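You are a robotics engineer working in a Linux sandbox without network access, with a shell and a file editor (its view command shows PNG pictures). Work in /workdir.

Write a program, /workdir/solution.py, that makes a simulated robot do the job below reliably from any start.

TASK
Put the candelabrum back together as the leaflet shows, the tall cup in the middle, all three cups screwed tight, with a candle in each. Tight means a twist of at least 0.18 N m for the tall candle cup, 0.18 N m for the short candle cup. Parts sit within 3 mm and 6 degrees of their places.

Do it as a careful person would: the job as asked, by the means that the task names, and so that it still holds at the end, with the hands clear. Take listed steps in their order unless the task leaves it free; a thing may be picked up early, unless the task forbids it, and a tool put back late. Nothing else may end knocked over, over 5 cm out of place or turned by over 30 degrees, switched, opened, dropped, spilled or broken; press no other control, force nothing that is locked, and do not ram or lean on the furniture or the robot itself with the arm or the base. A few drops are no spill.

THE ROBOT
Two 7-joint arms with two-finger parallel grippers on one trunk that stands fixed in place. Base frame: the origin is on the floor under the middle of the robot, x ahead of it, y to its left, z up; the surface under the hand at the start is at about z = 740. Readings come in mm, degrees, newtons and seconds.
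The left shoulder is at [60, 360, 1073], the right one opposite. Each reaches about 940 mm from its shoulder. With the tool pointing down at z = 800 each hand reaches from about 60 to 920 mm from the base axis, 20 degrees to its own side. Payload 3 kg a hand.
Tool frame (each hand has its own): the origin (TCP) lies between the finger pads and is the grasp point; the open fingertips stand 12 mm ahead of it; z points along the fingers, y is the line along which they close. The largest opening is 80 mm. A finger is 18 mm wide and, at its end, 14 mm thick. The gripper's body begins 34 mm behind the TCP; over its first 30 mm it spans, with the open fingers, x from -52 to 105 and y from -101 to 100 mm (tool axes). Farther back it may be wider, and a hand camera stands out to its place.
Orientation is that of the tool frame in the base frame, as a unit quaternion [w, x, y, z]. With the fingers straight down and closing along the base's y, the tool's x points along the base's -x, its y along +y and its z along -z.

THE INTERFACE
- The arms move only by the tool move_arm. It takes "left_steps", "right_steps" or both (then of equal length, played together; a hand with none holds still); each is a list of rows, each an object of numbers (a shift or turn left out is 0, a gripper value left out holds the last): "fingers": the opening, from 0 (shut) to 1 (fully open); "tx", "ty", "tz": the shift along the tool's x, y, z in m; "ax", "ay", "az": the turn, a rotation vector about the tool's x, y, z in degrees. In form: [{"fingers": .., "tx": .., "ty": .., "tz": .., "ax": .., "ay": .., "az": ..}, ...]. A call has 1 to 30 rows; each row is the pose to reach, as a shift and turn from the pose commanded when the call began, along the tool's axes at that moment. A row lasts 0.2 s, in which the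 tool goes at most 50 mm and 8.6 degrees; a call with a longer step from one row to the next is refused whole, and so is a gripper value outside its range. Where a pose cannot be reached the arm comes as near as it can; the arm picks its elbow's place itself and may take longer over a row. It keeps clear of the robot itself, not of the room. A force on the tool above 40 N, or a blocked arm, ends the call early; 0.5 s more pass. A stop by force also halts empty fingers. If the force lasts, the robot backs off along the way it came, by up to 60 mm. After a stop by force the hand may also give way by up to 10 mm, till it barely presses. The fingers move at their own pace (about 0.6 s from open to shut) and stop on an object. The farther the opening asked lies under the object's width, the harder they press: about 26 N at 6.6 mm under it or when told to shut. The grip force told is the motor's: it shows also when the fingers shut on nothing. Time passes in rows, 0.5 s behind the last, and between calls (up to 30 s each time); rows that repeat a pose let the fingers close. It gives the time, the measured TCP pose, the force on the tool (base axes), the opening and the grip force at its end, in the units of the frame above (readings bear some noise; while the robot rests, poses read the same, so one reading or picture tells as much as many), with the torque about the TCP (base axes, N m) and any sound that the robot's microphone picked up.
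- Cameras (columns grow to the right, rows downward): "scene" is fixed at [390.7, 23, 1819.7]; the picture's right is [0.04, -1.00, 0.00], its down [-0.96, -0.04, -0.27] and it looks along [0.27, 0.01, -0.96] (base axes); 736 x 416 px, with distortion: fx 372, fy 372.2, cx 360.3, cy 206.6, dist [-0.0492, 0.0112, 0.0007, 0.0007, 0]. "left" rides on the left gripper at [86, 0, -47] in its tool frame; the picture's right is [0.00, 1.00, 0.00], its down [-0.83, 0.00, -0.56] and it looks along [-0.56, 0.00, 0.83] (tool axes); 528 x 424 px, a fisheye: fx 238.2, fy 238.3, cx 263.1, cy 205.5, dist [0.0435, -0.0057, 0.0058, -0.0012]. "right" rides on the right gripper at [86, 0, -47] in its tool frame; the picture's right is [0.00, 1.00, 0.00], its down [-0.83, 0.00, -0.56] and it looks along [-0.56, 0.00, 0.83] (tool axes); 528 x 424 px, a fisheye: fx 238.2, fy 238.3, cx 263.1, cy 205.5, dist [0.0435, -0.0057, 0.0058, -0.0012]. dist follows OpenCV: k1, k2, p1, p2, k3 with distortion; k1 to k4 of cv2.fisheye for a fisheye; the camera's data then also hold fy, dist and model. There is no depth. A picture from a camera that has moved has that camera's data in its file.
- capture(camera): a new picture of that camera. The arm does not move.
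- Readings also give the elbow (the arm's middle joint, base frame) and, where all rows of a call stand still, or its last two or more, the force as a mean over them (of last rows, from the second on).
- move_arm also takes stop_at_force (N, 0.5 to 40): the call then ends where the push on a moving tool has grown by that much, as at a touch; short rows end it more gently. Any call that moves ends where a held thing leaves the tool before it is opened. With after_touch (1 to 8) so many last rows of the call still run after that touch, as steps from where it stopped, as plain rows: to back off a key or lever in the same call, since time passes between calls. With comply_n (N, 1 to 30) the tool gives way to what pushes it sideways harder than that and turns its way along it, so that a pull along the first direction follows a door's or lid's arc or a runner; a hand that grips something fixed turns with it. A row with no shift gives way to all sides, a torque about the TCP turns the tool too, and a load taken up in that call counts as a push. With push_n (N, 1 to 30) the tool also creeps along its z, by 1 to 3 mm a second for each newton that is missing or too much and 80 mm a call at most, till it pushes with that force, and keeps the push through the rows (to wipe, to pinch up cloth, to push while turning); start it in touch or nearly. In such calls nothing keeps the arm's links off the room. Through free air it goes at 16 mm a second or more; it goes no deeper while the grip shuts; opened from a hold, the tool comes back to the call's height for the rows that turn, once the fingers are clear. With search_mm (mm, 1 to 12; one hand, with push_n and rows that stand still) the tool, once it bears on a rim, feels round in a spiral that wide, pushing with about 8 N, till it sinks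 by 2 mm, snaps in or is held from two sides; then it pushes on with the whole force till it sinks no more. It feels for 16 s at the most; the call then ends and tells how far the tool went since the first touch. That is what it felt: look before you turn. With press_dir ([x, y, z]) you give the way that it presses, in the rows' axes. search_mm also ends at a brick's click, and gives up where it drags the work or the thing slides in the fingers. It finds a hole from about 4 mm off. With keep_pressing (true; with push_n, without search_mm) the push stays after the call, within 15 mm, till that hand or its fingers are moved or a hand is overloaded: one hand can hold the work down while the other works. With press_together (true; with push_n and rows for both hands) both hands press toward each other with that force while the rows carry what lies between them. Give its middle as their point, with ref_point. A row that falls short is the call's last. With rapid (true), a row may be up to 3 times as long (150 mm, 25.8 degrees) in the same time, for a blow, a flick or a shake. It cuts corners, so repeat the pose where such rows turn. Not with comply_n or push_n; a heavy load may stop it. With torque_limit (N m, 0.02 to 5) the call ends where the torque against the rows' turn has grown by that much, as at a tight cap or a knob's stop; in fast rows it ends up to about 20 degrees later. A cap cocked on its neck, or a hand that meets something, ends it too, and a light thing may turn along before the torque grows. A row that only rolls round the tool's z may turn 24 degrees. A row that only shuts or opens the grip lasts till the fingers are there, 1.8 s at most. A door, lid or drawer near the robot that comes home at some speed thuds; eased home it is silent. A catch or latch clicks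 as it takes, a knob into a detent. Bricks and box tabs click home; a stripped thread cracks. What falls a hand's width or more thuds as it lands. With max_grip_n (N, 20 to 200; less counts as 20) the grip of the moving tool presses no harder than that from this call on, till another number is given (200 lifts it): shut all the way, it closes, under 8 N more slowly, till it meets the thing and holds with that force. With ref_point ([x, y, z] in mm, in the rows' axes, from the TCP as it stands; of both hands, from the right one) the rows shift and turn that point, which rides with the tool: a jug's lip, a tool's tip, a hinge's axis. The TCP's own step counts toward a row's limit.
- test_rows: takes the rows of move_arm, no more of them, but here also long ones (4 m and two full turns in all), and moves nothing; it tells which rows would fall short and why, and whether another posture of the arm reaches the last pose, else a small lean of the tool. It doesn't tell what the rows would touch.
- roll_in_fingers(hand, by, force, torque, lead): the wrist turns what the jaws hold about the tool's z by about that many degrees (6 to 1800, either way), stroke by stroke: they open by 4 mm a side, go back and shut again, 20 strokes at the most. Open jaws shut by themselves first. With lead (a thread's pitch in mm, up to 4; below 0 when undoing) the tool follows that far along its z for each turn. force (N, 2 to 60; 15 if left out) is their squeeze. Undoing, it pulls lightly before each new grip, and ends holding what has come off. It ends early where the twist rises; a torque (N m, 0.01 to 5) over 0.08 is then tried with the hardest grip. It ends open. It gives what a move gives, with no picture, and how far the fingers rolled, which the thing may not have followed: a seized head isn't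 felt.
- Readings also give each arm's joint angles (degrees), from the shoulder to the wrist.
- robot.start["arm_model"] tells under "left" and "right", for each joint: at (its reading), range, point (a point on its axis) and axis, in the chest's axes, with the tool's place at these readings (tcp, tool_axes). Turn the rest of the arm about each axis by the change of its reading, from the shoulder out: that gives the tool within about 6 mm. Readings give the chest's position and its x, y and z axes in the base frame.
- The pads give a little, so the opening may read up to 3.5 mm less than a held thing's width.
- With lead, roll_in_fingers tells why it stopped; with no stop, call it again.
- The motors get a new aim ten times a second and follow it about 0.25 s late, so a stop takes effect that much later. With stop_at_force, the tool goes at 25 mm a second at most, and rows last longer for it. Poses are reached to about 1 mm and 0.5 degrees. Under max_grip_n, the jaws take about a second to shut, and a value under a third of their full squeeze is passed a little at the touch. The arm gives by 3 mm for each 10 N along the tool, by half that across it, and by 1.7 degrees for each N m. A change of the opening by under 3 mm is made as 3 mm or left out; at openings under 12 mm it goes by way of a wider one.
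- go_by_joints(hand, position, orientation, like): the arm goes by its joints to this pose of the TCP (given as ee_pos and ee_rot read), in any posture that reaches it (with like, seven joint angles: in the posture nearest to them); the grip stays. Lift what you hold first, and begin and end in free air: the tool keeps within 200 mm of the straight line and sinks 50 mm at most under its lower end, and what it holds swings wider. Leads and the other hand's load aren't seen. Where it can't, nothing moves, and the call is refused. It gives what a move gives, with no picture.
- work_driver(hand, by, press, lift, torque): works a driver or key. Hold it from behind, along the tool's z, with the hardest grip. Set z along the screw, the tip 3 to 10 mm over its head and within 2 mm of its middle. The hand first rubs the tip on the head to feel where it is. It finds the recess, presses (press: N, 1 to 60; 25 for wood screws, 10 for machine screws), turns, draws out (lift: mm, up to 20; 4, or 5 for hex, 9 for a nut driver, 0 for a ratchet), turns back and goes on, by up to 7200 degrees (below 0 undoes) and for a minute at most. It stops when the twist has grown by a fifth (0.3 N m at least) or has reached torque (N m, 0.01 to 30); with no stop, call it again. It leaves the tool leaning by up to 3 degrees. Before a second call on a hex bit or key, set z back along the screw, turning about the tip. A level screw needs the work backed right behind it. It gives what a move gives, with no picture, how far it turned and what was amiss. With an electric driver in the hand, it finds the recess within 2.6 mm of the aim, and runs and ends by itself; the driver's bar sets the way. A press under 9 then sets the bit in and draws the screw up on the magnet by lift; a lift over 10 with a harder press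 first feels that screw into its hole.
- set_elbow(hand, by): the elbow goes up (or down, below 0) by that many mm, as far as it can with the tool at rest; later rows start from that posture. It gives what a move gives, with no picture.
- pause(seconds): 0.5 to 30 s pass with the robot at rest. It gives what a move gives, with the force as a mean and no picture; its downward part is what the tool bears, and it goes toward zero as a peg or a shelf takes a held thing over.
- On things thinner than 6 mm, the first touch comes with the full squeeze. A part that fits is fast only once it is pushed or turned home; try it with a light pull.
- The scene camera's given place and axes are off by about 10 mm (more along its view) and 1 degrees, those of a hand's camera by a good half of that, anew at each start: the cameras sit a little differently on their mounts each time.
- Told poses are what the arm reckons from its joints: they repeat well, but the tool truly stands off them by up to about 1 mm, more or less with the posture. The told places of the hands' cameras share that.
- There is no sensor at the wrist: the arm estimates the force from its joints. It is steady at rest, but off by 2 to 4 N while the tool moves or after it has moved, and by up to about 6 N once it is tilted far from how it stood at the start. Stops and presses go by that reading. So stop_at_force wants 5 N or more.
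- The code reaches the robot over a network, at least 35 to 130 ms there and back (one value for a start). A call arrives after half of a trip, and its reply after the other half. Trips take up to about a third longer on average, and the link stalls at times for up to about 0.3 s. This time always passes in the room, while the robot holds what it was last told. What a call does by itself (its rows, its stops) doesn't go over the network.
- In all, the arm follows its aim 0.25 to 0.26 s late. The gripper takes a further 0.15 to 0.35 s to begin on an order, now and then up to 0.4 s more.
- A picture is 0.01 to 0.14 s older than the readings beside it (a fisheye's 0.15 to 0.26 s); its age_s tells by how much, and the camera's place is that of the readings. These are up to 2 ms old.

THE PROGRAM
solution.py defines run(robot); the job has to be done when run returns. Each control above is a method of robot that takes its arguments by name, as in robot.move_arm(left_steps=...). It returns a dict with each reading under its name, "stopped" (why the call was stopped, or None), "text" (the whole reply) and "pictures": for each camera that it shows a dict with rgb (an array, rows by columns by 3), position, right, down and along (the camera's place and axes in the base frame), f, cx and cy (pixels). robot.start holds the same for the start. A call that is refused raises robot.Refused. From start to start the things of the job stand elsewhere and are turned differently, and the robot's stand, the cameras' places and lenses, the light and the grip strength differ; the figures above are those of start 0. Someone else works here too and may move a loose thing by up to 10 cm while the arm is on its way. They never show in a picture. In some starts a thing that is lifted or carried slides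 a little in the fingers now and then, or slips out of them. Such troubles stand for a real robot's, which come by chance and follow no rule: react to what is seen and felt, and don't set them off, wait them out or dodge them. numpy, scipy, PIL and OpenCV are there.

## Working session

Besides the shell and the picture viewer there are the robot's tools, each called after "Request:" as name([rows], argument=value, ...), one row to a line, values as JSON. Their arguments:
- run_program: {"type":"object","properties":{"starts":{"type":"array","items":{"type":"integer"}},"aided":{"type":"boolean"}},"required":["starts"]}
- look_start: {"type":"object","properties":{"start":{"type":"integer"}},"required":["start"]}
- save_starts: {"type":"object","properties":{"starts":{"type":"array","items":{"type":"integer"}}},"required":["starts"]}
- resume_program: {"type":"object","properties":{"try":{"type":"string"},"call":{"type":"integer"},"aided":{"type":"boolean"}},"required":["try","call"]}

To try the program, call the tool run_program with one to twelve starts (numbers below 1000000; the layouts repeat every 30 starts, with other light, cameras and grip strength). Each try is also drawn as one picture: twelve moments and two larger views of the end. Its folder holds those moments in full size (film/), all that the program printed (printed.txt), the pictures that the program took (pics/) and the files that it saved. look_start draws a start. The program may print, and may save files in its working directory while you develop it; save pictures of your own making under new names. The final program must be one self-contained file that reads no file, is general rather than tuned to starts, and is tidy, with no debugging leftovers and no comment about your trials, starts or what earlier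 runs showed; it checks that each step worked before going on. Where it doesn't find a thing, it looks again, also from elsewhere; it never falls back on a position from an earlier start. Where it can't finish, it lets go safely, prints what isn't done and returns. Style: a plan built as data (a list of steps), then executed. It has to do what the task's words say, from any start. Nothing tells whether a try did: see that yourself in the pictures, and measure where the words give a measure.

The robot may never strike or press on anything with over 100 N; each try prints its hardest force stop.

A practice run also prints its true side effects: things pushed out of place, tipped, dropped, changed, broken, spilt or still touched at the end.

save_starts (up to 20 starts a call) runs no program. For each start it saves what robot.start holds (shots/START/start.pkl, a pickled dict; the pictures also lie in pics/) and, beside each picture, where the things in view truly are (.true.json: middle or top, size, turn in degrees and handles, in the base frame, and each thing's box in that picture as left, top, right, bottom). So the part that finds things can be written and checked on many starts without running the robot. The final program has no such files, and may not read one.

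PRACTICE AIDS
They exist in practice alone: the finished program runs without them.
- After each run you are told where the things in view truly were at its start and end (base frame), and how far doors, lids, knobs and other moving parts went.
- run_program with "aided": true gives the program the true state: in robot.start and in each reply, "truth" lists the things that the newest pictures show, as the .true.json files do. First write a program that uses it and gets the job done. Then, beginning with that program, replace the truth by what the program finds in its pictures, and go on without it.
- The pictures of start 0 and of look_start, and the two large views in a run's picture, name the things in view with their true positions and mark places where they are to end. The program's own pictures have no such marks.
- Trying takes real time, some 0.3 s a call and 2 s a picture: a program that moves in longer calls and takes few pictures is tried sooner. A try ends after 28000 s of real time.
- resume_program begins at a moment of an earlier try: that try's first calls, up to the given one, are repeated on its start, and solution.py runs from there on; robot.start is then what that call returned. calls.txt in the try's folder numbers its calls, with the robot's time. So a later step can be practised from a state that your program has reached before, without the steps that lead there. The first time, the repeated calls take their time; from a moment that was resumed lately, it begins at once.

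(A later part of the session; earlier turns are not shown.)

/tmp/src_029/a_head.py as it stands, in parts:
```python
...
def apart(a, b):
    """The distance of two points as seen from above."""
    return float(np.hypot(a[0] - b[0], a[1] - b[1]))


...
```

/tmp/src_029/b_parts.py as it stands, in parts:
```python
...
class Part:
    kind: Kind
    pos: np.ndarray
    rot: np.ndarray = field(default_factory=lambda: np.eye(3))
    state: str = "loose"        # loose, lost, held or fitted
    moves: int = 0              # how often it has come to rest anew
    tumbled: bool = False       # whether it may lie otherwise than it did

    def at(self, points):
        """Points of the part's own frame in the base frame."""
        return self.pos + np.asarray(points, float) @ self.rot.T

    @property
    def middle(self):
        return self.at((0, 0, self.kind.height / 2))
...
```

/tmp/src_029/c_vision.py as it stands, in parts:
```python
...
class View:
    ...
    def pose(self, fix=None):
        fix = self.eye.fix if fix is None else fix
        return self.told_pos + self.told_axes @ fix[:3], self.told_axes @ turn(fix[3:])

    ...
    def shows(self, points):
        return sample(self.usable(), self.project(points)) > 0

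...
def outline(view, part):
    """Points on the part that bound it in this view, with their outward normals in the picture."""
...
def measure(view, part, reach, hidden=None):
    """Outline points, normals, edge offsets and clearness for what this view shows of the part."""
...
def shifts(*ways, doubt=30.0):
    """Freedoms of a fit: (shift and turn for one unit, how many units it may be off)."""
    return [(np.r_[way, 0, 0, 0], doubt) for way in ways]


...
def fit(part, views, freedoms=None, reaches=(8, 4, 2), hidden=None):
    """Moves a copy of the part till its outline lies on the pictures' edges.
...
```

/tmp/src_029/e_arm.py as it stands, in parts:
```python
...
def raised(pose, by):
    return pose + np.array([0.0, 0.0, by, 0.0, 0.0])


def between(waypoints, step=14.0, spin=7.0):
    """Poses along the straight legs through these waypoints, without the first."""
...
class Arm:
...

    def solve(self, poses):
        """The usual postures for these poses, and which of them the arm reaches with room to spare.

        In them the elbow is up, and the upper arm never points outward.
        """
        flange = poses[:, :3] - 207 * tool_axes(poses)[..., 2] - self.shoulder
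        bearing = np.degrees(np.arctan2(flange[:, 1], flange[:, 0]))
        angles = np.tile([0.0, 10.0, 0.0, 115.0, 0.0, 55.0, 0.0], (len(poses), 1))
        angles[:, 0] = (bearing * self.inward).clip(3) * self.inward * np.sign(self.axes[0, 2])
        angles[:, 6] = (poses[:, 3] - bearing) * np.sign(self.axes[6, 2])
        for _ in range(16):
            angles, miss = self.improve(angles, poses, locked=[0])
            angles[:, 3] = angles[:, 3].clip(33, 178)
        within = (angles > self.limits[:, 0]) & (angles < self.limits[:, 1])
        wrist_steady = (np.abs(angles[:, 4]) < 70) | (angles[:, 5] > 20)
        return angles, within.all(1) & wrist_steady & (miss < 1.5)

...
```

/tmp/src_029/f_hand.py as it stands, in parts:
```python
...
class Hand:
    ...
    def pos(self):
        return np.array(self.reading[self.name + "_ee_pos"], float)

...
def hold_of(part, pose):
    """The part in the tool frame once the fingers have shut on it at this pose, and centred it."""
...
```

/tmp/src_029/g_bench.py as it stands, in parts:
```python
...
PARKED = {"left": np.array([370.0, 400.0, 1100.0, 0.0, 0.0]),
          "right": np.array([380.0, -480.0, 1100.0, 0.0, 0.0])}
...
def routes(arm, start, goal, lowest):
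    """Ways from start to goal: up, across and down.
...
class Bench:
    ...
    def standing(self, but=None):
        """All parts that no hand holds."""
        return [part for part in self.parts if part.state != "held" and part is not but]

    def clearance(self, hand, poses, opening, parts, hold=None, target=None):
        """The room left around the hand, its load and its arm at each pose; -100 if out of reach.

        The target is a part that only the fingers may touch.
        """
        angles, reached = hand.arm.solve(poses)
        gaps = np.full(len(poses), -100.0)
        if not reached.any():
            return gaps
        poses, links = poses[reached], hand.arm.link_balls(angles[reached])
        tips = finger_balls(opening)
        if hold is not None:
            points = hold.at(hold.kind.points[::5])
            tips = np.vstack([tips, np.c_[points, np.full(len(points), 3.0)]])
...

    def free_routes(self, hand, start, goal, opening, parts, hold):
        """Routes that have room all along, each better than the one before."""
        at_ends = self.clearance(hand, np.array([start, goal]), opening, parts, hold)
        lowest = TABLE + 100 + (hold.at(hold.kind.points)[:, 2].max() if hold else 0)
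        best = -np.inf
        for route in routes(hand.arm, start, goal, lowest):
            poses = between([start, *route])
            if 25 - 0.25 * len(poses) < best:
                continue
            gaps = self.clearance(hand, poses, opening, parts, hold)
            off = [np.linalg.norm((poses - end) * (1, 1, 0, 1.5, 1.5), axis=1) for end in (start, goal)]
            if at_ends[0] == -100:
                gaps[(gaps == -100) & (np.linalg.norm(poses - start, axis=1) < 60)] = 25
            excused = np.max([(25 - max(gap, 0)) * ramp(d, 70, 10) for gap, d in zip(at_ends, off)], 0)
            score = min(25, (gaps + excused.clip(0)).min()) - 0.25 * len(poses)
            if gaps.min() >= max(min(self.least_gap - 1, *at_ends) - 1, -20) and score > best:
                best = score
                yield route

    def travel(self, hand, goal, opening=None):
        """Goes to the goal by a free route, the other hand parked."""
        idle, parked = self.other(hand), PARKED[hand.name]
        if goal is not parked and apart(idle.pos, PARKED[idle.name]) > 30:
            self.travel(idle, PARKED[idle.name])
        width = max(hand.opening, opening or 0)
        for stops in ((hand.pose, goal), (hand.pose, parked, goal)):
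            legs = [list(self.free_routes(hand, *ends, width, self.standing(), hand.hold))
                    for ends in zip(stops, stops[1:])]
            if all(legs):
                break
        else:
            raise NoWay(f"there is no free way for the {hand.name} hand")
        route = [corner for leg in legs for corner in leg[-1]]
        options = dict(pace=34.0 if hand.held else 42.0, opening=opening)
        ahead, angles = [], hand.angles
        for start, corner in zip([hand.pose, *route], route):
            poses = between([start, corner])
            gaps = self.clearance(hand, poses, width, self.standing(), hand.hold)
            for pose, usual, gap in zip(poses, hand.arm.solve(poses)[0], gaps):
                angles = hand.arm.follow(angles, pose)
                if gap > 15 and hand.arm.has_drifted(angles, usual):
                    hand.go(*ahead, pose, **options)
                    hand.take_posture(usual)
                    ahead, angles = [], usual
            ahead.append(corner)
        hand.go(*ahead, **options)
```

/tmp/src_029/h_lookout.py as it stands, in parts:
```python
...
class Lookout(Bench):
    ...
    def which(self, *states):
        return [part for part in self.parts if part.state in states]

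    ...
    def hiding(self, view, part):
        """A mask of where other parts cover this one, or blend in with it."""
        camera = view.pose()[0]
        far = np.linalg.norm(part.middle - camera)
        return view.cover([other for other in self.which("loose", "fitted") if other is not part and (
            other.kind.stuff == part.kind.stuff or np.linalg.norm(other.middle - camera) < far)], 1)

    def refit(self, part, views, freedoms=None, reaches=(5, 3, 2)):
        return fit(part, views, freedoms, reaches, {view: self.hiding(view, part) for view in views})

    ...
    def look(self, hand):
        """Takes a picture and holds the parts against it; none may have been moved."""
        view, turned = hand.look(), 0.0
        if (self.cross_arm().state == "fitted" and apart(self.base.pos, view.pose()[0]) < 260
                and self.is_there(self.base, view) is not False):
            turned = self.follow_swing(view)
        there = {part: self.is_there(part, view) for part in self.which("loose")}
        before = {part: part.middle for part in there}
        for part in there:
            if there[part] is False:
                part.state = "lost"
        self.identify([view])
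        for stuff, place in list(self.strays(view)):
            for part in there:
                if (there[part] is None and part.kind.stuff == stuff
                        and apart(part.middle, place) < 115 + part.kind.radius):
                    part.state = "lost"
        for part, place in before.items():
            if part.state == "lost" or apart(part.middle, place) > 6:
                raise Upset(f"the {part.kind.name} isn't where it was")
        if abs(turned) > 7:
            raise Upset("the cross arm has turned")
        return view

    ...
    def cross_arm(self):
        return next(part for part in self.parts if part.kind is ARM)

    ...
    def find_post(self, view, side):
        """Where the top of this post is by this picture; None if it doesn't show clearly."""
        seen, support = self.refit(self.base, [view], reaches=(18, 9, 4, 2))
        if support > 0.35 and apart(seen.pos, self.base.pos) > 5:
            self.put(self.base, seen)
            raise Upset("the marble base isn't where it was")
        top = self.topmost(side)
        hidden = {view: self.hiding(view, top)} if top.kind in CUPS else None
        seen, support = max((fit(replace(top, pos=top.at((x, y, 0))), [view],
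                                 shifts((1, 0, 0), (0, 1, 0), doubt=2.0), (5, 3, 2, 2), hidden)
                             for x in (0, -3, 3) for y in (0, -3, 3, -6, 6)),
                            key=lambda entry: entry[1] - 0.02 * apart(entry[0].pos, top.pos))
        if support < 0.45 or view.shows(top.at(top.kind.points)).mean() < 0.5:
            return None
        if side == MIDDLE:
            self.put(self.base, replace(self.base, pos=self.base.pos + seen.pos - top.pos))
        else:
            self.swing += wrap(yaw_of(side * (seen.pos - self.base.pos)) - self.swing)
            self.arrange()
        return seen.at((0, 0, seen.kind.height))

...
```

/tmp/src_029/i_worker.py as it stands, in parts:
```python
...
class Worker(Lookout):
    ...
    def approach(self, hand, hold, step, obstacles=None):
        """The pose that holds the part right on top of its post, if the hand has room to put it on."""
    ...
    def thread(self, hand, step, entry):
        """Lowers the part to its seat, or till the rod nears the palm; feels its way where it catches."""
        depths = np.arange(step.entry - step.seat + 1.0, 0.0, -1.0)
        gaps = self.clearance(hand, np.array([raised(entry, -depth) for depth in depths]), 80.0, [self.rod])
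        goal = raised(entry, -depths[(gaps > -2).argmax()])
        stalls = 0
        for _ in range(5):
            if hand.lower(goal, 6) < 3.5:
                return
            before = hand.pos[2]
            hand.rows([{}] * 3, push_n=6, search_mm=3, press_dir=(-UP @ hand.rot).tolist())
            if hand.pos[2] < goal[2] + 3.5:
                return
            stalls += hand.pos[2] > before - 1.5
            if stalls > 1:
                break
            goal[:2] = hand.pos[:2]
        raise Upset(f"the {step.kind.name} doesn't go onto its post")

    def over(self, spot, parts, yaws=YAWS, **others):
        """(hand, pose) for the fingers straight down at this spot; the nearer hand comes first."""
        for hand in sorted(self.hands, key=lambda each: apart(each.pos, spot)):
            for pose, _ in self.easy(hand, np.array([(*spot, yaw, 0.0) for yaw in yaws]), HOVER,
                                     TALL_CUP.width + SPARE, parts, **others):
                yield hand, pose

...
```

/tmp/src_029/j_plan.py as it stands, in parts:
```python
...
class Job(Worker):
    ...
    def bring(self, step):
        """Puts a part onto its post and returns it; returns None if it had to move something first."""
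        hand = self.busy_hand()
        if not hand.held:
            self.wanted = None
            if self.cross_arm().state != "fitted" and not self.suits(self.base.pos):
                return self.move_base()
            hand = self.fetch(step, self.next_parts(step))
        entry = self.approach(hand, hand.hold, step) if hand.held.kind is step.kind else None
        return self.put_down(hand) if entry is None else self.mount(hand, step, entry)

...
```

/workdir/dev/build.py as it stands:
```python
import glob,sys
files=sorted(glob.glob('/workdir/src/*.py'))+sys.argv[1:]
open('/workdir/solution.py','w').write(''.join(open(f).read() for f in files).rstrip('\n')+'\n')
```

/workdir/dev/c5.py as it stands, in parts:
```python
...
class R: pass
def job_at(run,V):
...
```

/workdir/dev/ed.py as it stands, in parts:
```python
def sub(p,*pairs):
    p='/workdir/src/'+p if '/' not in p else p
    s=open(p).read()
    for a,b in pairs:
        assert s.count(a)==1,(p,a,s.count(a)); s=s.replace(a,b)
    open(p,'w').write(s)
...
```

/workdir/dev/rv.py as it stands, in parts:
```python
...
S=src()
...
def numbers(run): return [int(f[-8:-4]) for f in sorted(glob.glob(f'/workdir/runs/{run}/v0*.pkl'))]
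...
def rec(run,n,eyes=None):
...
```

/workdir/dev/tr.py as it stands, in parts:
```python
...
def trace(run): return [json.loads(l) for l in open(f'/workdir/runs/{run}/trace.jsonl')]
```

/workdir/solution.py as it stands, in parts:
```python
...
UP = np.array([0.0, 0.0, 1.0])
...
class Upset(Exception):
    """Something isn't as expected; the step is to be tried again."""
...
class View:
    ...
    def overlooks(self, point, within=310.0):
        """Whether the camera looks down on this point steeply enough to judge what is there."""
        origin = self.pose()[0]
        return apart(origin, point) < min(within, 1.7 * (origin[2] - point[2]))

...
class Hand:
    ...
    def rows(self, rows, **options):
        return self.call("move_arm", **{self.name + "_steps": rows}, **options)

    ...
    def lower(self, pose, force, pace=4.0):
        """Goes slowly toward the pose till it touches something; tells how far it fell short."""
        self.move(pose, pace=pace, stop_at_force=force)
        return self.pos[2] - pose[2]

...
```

View /workdir/out/a.png

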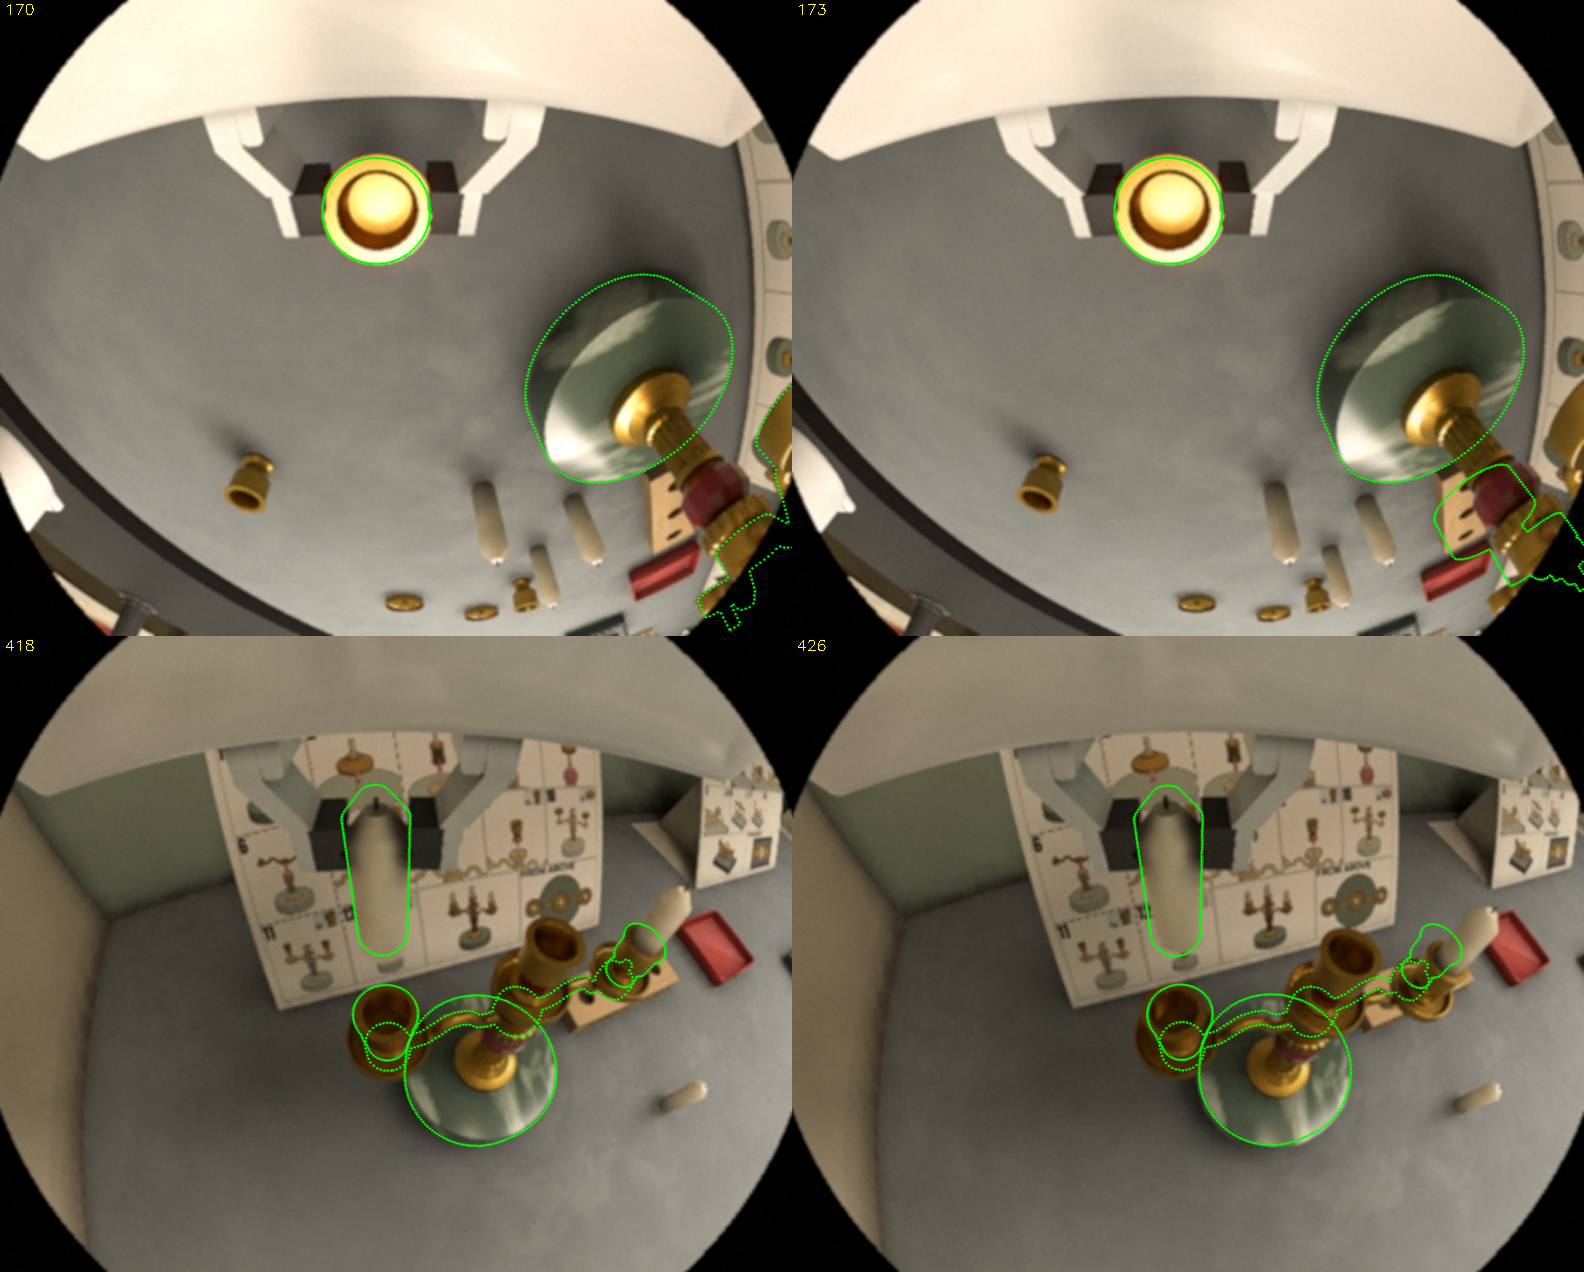

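```bash
cd /workdir && cat > dev/sw.py <<'EOF'
from c5 import *
for d in sorted(glob.glob('/workdir/runs/02[5-79]*')+glob.glob('/workdir/runs/030*')):
    run=d.split('/')[-1]; log=open(d+'/log.txt').read()
    for m in re.finditer(r'\[(\d+) t=\d+\]    follow_swing view -> (-?[\d.]+)',log):
        if abs(float(m[2]))<2.1: continue
        V=rec(run,int(m[1])); J,h=job_at(run,V); a=J.cross_arm()
        print(run[-3:],m[1],m[2],'shown %.2f'%V.shows(a.at(a.kind.points)).mean(),'h %.0f'%(V.pose()[0][2]-a.pos[2]),'d %.0f'%S.apart(V.pose()[0],a.pos),end=' | ')
print()
for d in sorted(glob.glob('/workdir/runs/02[5-79]*')+glob.glob('/workdir/runs/030*')):
    run=d.split('/')[-1]; log=open(d+'/log.txt').read()
    for m in re.finditer(r'\[(\d+) t=\d+\]   !! (find_post|aim) Upset the marble',log):
        V=rec(run,int(m[1])); J,h=job_at(run,V); seen,sup=J.refit(J.base,[V],reaches=(18,9,4,2))
        hid=J.hiding(V,J.base); pts=S.measure(V,seen,2,hid)[0]; old=S.fit(J.base,[V],S.shifts((1,0,0),(0,1,0),doubt=0.3),(3,2),{V:hid})[1]
        print(run[-3:],m[1],(seen.pos-J.base.pos)[:2],'sup %.2f'%sup,'old %.2f'%old,'n',len(pts),'of',len(S.outline(V,seen)[0]))
EOF
/tmp/py dev/sw.py
cat > /tmp/v.py <<'EOF'
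from c5 import *
import json
run='030_start170'; R={r['n']:r for r in map(json.loads,open(f'/workdir/runs/{run}/trace.jsonl'))}
n=max(k for k in numbers(run) if k<375); V=rec(run,n); J,h=job_at(run,V); h.reading.update({k:v for k,v in R[375].items() if k.startswith(('left','right'))})
p=min((p for p in J.which('loose') if p.kind is S.CANDLE),key=lambda p:S.apart(p.pos,h.pos)); h.held,h.hold=p,S.hold_of(p,h.pose); p.state='held'
goal=np.array([639.8,265.4,1018.6,90.3,0]); print(h.pose,J.clearance(h,np.array([h.pose,goal]),19,J.standing(),h.hold))
for r in list(S.routes(h.arm,h.pose,goal,900))[:1]+list(S.routes(h.arm,h.pose,S.PARKED['left'],900))[:1]:
    print(np.array(r).round()); P=S.between([h.pose,*r]); print(J.clearance(h,P,19,J.standing(),h.hold).round())
EOF
/tmp/py /tmp/v.py
```

```text
t62 192 -2.50 shown 0.81 h 153 d 96 | t87 250 3.00 shown 0.97 h 156 d 164 | 129 223 -2.50 shown 0.82 h 131 d 162 | 141 172 -2.50 shown 1.00 h 154 d 125 | 147 133 -2.50 shown 1.00 h 173 d 83 | t76 289 -2.50 shown 0.48 h 128 d 151 | 147 274 -2.50 shown 0.39 h 128 d 150 | 156 392 -6.50 shown 1.00 h 191 d 66 | 156 403 2.50 shown 1.00 h 192 d 142 | 158 150 2.50 shown 1.00 h 150 d 89 | 158 253 -2.50 shown 0.49 h 128 d 152 | 158 268 2.50 shown 0.48 h 125 d 153 | 162 344 -3.50 shown 0.39 h 127 d 232 | 162 351 3.00 shown 1.00 h 192 d 103 | 163 440 -3.50 shown 0.44 h 152 d 10 | 163 478 3.00 shown 1.00 h 212 d 72 | 165 403 -2.50 shown 1.00 h 187 d 96 | 174 170 27.00 shown 0.00 h 45 d 193 | 174 173 -28.00 shown 0.18 h 46 d 194 | 174 176 28.00 shown 0.00 h 45 d 194 | 174 189 -28.00 shown 0.48 h 144 d 150 | 174 428 -4.50 shown 1.00 h 207 d 122 | 174 438 -2.50 shown 1.00 h 207 d 128 | 174 449 -3.00 shown 1.00 h 233 d 76 | 
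t87 292 [2.68 4.75] sup 0.80 old 0.37 n 140 of 174
156 401 [ 5.33 -4.28] sup 0.49 old 0.12 n 118 of 178
163 438 [-3.18  7.37] sup 0.51 old 0.51 n 50 of 175
163 476 [ 3.66 -6.78] sup 0.69 old 0.18 n 126 of 176
165 403 [-1.42  5.46] sup 0.66 old 0.16 n 82 of 173
170 257 [-2.48 -5.14] sup 0.37 old 0.32 n 103 of 176
170 269 [2.2  6.53] sup 0.56 old 0.32 n 102 of 175
174 426 [-4.9   3.37] sup 0.49 old 0.11 n 132 of 179
174 447 [-5.1   2.76] sup 0.59 old 0.20 n 128 of 176
[402.   262.6  794.1   90.4   -0.08] [82.08 36.85]
[[ 402.  263. 1019.   90.   -0.]
 [ 640.  265. 1019.   90.    0.]
 [ 640.  265. 1019.   90.    0.]]
[-100. -100. -100. -100. -100. -100. -100. -100. -100. -100. -100. -100. -100. -100. -100. -100. -100.  160.  151.  142.  135.  128.  122.  117.  106.   94.   81.   69.
   58.   48.   41.   37.   37.   37.   37.]
[[ 402.  263. 1100.   90.   -0.]
 [ 370.  400. 1100.    0.    0.]
 [ 370.  400. 1100.    0.    0.]]
[-100. -100. -100. -100. -100. -100. -100. -100. -100. -100. -100. -100. -100. -100. -100. -100. -100. -100. -100. -100. -100. -100.  165.  166.  169.  172.  175.  179.
  183.  185.  182.  180.  177.  175.  164.  164.]
```

```bash
cd /workdir && cat >> /tmp/v.py <<'EOF'
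print(h.arm.limits.T, h.angles)
for P in (np.array([S.raised(h.pose,z) for z in (0,5,14,42,100,200)]),np.array([[401.2,263.2,794+z,90,0] for z in (0,14,42,100,200)])):
    print(*h.arm.solve(P))
EOF
/tmp/py /tmp/v.py | tail -15
```

```text
[-100. -100. -100. -100. -100. -100. -100. -100. -100. -100. -100. -100. -100. -100. -100. -100. -100. -100. -100. -100. -100. -100.  165.  166.  169.  172.  175.  179.
  183.  185.  182.  180.  177.  175.  164.  164.]
[[-158.  -93. -158.   41. -110.  -27. -196.]
 [ 158.   93.  158.  172.  110.  173.  106.]] [ 30.2   9.9 -10.8 162.4  13.9   8.1  96.2]
[[ 15.85   9.71   0.09 162.62   0.38   7.64 105.97]
 [ 15.85   8.53   0.08 162.84   0.36   8.61 105.99]
 [ 15.85   6.41   0.07 163.2    0.32  10.36 106.02]
 [ 15.85  -0.09   0.05 164.01   0.24  16.05 106.09]
 [ 15.85 -12.49   0.03 164.05   0.15  28.41 106.16]
 [ 15.85 -28.15   0.01 159.13   0.09  48.99 106.21]] [ True  True False False False False]
[[ 15.84   9.66  -0.02 162.76  -0.07   7.58 105.9 ]
 [ 15.84   6.34  -0.02 163.35  -0.06  10.31 105.89]
 [ 15.84  -0.18  -0.01 164.16  -0.04  16.02 105.88]
 [ 15.84 -12.62  -0.01 164.2   -0.03  28.42 105.86]
 [ 15.84 -28.32  -0.01 159.27  -0.02  49.04 105.86]] [ True  True  True  True  True]
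```

```bash
cd /workdir && cat > dev/tw.py <<'EOF'
import json,glob,sys,re,numpy as np
np.set_printoptions(precision=2,suppress=True,linewidth=200)
A=[]
for f in sorted(sum((glob.glob(f'/workdir/runs/{a}*/trace.jsonl') for a in sys.argv[1:]),[])):
    R=[json.loads(l) for l in open(f)]; out=[]; full=[]
    for i,r in enumerate(R):
        if r['kw'].get('max_grip_n',200)<200:
            h='left' if 'left_steps' in r['kw'] else 'right'; T=lambda rs:np.array([q[h+'_ft_torque'][2] for q in rs])
            idle=np.r_[T(R[i-4:i]),T(R[i+10:i+14])].mean(); felt=T(R[i+1:i+9])-idle; g=np.mean([q[h+'_gripper_force'] for q in R[i+1:i+9]])
            out.append(f'{h[0]} {g:.0f}N {felt[2:].mean():.2f}'); A.append([g,*felt])
    print(f.split('/')[3][-3:],' | '.join(out),'full',max(r['left_gripper_force'] for r in R),max(r['right_gripper_force'] for r in R))
A=np.array(A)
for lo,hi in ((0,28),(28,33),(33,38),(38,60)):
    k=(A[:,0]>=lo)&(A[:,0]<hi)
    if k.any(): print(lo,hi,k.sum(),A[k].mean(0),'sd',A[k,3:].mean(1).std().round(3))
EOF
python dev/tw.py 029 030
```

```text
Traceback (most recent call last):
  File "/workdir/dev/tw.py", line 11, in <module>
    print(f.split('/')[3][-3:],' | '.join(out),'full',max(r['left_gripper_force'] for r in R),max(r['right_gripper_force'] for r in R))
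                                                      ~~~^^^^^^^^^^^^^^^^^^^^^^^^^^^^^^^^^^^^
  File "/workdir/dev/tw.py", line 11, in <genexpr>
    print(f.split('/')[3][-3:],' | '.join(out),'full',max(r['left_gripper_force'] for r in R),max(r['right_gripper_force'] for r in R))
                                                          ~^^^^^^^^^^^^^^^^^^^^^^
KeyError: 'left_gripper_force'
```

```bash
cd /workdir && sed -i "s/max(r\['left_gripper_force'\] for r in R),max(r\['right_gripper_force'\] for r in R)/max(r.get('left_gripper_force',0) for r in R),max(r.get('right_gripper_force',0) for r in R)/" dev/tw.py && python dev/tw.py 029 030
```

```text
147 l 41N 0.45 | l 41N 0.53 | l 41N 0.46 full 42.0 41.3
150 l 27N 0.37 | l 27N 0.29 | l 27N 0.30 full 27.6 27.8
152 l 33N 0.44 | l 33N 0.49 | l 33N 0.36 full 33.8 33.7
153 l 31N 0.34 | l 31N 0.31 | l 30N 0.34 full 31.6 31.3
156 l 25N 0.46 | l 25N 0.27 | r 25N 0.31 full 25.9 25.8
t76 l 43N 0.39 | l 43N 0.40 | l 43N 0.41 full 43.6 0.3
151 l 40N 0.40 | l 40N 0.42 | l 40N 0.39 full 40.7 40.5
158 l 30N 0.48 | l 30N 0.27 | l 30N 0.24 full 30.8 30.3
162 l 27N 0.39 | l 27N 0.27 | r 27N 0.26 full 27.6 27.5
163 l 22N 0.21 | l 22N 0.30 | r 22N 0.24 full 22.7 22.4
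165 l 32N 0.36 | l 32N 0.40 | l 32N 0.32 full 32.7 32.3
167 l 29N 0.35 | l 29N 0.32 | r 28N 0.28 full 29.7 29.2
169 l 43N 0.37 | l 43N 0.43 | l 43N 0.47 full 43.7 43.5
170 l 38N 0.39 | l 38N 0.40 | l 38N 0.46 full 38.8 38.7
172 l 29N 0.38 | l 29N 0.37 | l 29N 0.40 full 29.7 29.5
174 l 25N 0.25 | l 25N 0.26 | r 25N 0.22 full 25.9 25.2
178 l 39N 0.44 | l 39N 0.45 | l 39N 0.40 full 39.9 0.3
179 l 24N 0.36 | l 24N 0.31 | l 24N 0.20 full 24.9 24.4
0 28 18 [24.92  0.25  0.24  0.29  0.26  0.29  0.32  0.29  0.31] sd 0.065
28 33 17 [30.41  0.28  0.31  0.33  0.33  0.35  0.4   0.36  0.35] sd 0.058
33 38 3 [36.33  0.32  0.41  0.44  0.57  0.54  0.39  0.32  0.32] sd 0.046
38 60 16 [41.01  0.4   0.44  0.46  0.47  0.42  0.4   0.42  0.42] sd 0.038
```

```bash
cd /workdir && cat > /tmp/e3.py <<'EOF'
from ed import *
sub('e_arm.py',
("    def solve(self, poses):","    def solve(self, poses, slack=0.0):"),
("within = (angles > self.limits[:, 0]) & (angles < self.limits[:, 1])","within = (angles > self.limits[:, 0] - slack) & (angles < self.limits[:, 1] + slack)"))
sub('g_bench.py',
("    def clearance(self, hand, poses, opening, parts, hold=None, target=None):","    def clearance(self, hand, poses, opening, parts, hold=None, target=None, slack=0.0):"),
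("""        The target is a part that only the fingers may touch.
        \"\"\"
        angles, reached = hand.arm.solve(poses)""","""        The target is a part that only the fingers may touch. Slack widens the joints' limits.
        \"\"\"
        angles, reached = hand.arm.solve(poses, slack)"""),
("    def free_routes(self, hand, start, goal, opening, parts, hold):","    def free_routes(self, hand, start, goal, opening, parts, hold, slack=0.0):"),
("at_ends = self.clearance(hand, np.array([start, goal]), opening, parts, hold)","at_ends = self.clearance(hand, np.array([start, goal]), opening, parts, hold, slack=slack)"),
("            gaps = self.clearance(hand, poses, opening, parts, hold)\n","            gaps = self.clearance(hand, poses, opening, parts, hold, slack=slack)\n"),
("self.free_routes(hand, *ends, width, self.standing(), hand.hold))","self.free_routes(hand, *ends, width, self.standing(), hand.hold, slack=1.5))"))
sub('h_lookout.py',
("""        if (self.cross_arm().state == "fitted" and apart(self.base.pos, view.pose()[0]) < 260
""","""        if (self.cross_arm().state == "fitted" and view.overlooks(self.cross_arm().pos, 260)
"""),
("""        if support > 0.35 and apart(seen.pos, self.base.pos) > 5:
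""","""        unmoved = self.refit(self.base, [view], shifts((1, 0, 0), (0, 1, 0), doubt=0.3), (3, 2))[1]
        if support > max(0.35, unmoved + 0.15) and apart(seen.pos, self.base.pos) > 5:
"""))
sub('b_parts.py',("# whether it may lie otherwise than it did","# whether it may lie, or sit in the fingers, otherwise than it did"))
between('i_worker.py','        stalls = 0\n','    def over(self, spot','''        past_all_edges = entry[2] - min(20.0, 0.6 * (step.entry - step.seat))
        stalls = 0
        for _ in range(5):
            hand.lower(goal, 6)
            before = hand.pos[2]
            if before > past_all_edges:
                hand.rows([{}] * 3, push_n=6, search_mm=3, press_dir=(-UP @ hand.rot).tolist())
            if hand.pos[2] < past_all_edges:
                return
            stalls += hand.pos[2] > before - 1.5
            if stalls > 1:
                break
            goal[:2] = hand.pos[:2]
        hand.held.tumbled = True
        raise Upset(f"the {step.kind.name} doesn't go onto its post")

''')
sub('j_plan.py',
("        entry = self.approach(hand, hand.hold, step) if hand.held.kind is step.kind else None\n",
"        ready = hand.held.kind is step.kind and not hand.held.tumbled\n        entry = self.approach(hand, hand.hold, step) if ready else None\n"))
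EOF
/tmp/py /tmp/e3.py && python dev/build.py && awk 'length>110' solution.py; /tmp/py /tmp/v.py >/dev/null; cat > /tmp/v2.py <<'EOF'
exec(open('/tmp/v.py').read().split("for r in list")[0])
print(len(list(J.free_routes(h,h.pose,goal,19,J.standing(),h.hold,slack=1.5))))
EOF
/tmp/py /tmp/v2.py; N=3 bash dev/dry.sh 20 24 8 13
```

```text
[402.   262.6  794.1   90.4   -0.08] [82.08 36.85]
1
20 ok t=871 calls=327 pics=78 resets=18 cpu=51 worst=(32, 3, [814.0, 499.0, 754.0, 46.0, 0.0]) swing=-91
     L:bell L:flut L:ruby/12 L:bead L:cros L:spoo L:drip L:tall _ R:tall/24 v L:tall L:drip L:drip L:shor L:shor L:cand L:cand R:cand/-35 v L:cand
24 ok t=822 calls=307 pics=75 resets=14 cpu=56 worst=(55, 0, [513.0, 513.0, 995.0, 45.0, 0.0]) swing=-91
     L:bell L:flut L:ruby L:bead L:cros L:spoo L:drip/12 L:tall _ L:tall/24 v L:tall L:drip L:drip L:shor L:shor L:cand/12 L:cand L:cand
8 ok t=877 calls=344 pics=84 resets=18 cpu=170 worst=(-6, 3, [858.0, 119.0, 756.0, -45.0, 24.0]) swing=-112
     L:marb ->[-30.   0.] L:bell L:flut L:ruby L:bead L:cand v L:drip/24 v L:cros L:spoo L:drip L:tall/12 _ L:tall/24 v L:tall L:drip L:drip L:shor/12 L:shor L:cand/12 L:cand R:cand/12
13 ok t=816 calls=309 pics=75 resets=15 cpu=45 worst=(27, 2, [776.0, 299.0, 754.0, -33.0, 0.0]) swing=-106
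     L:bell L:flut L:ruby L:bead L:cros L:spoo L:drip L:tall/24 v L:tall L:drip L:drip L:shor R:shor R:cand R:cand/24 R:cand/-47 v L:cand
```

```bash
cd /workdir && cp -r src /tmp/src_031 && python dev/build.py dev/spy.py dev/run_spy.py
```

```text
(no output)
```

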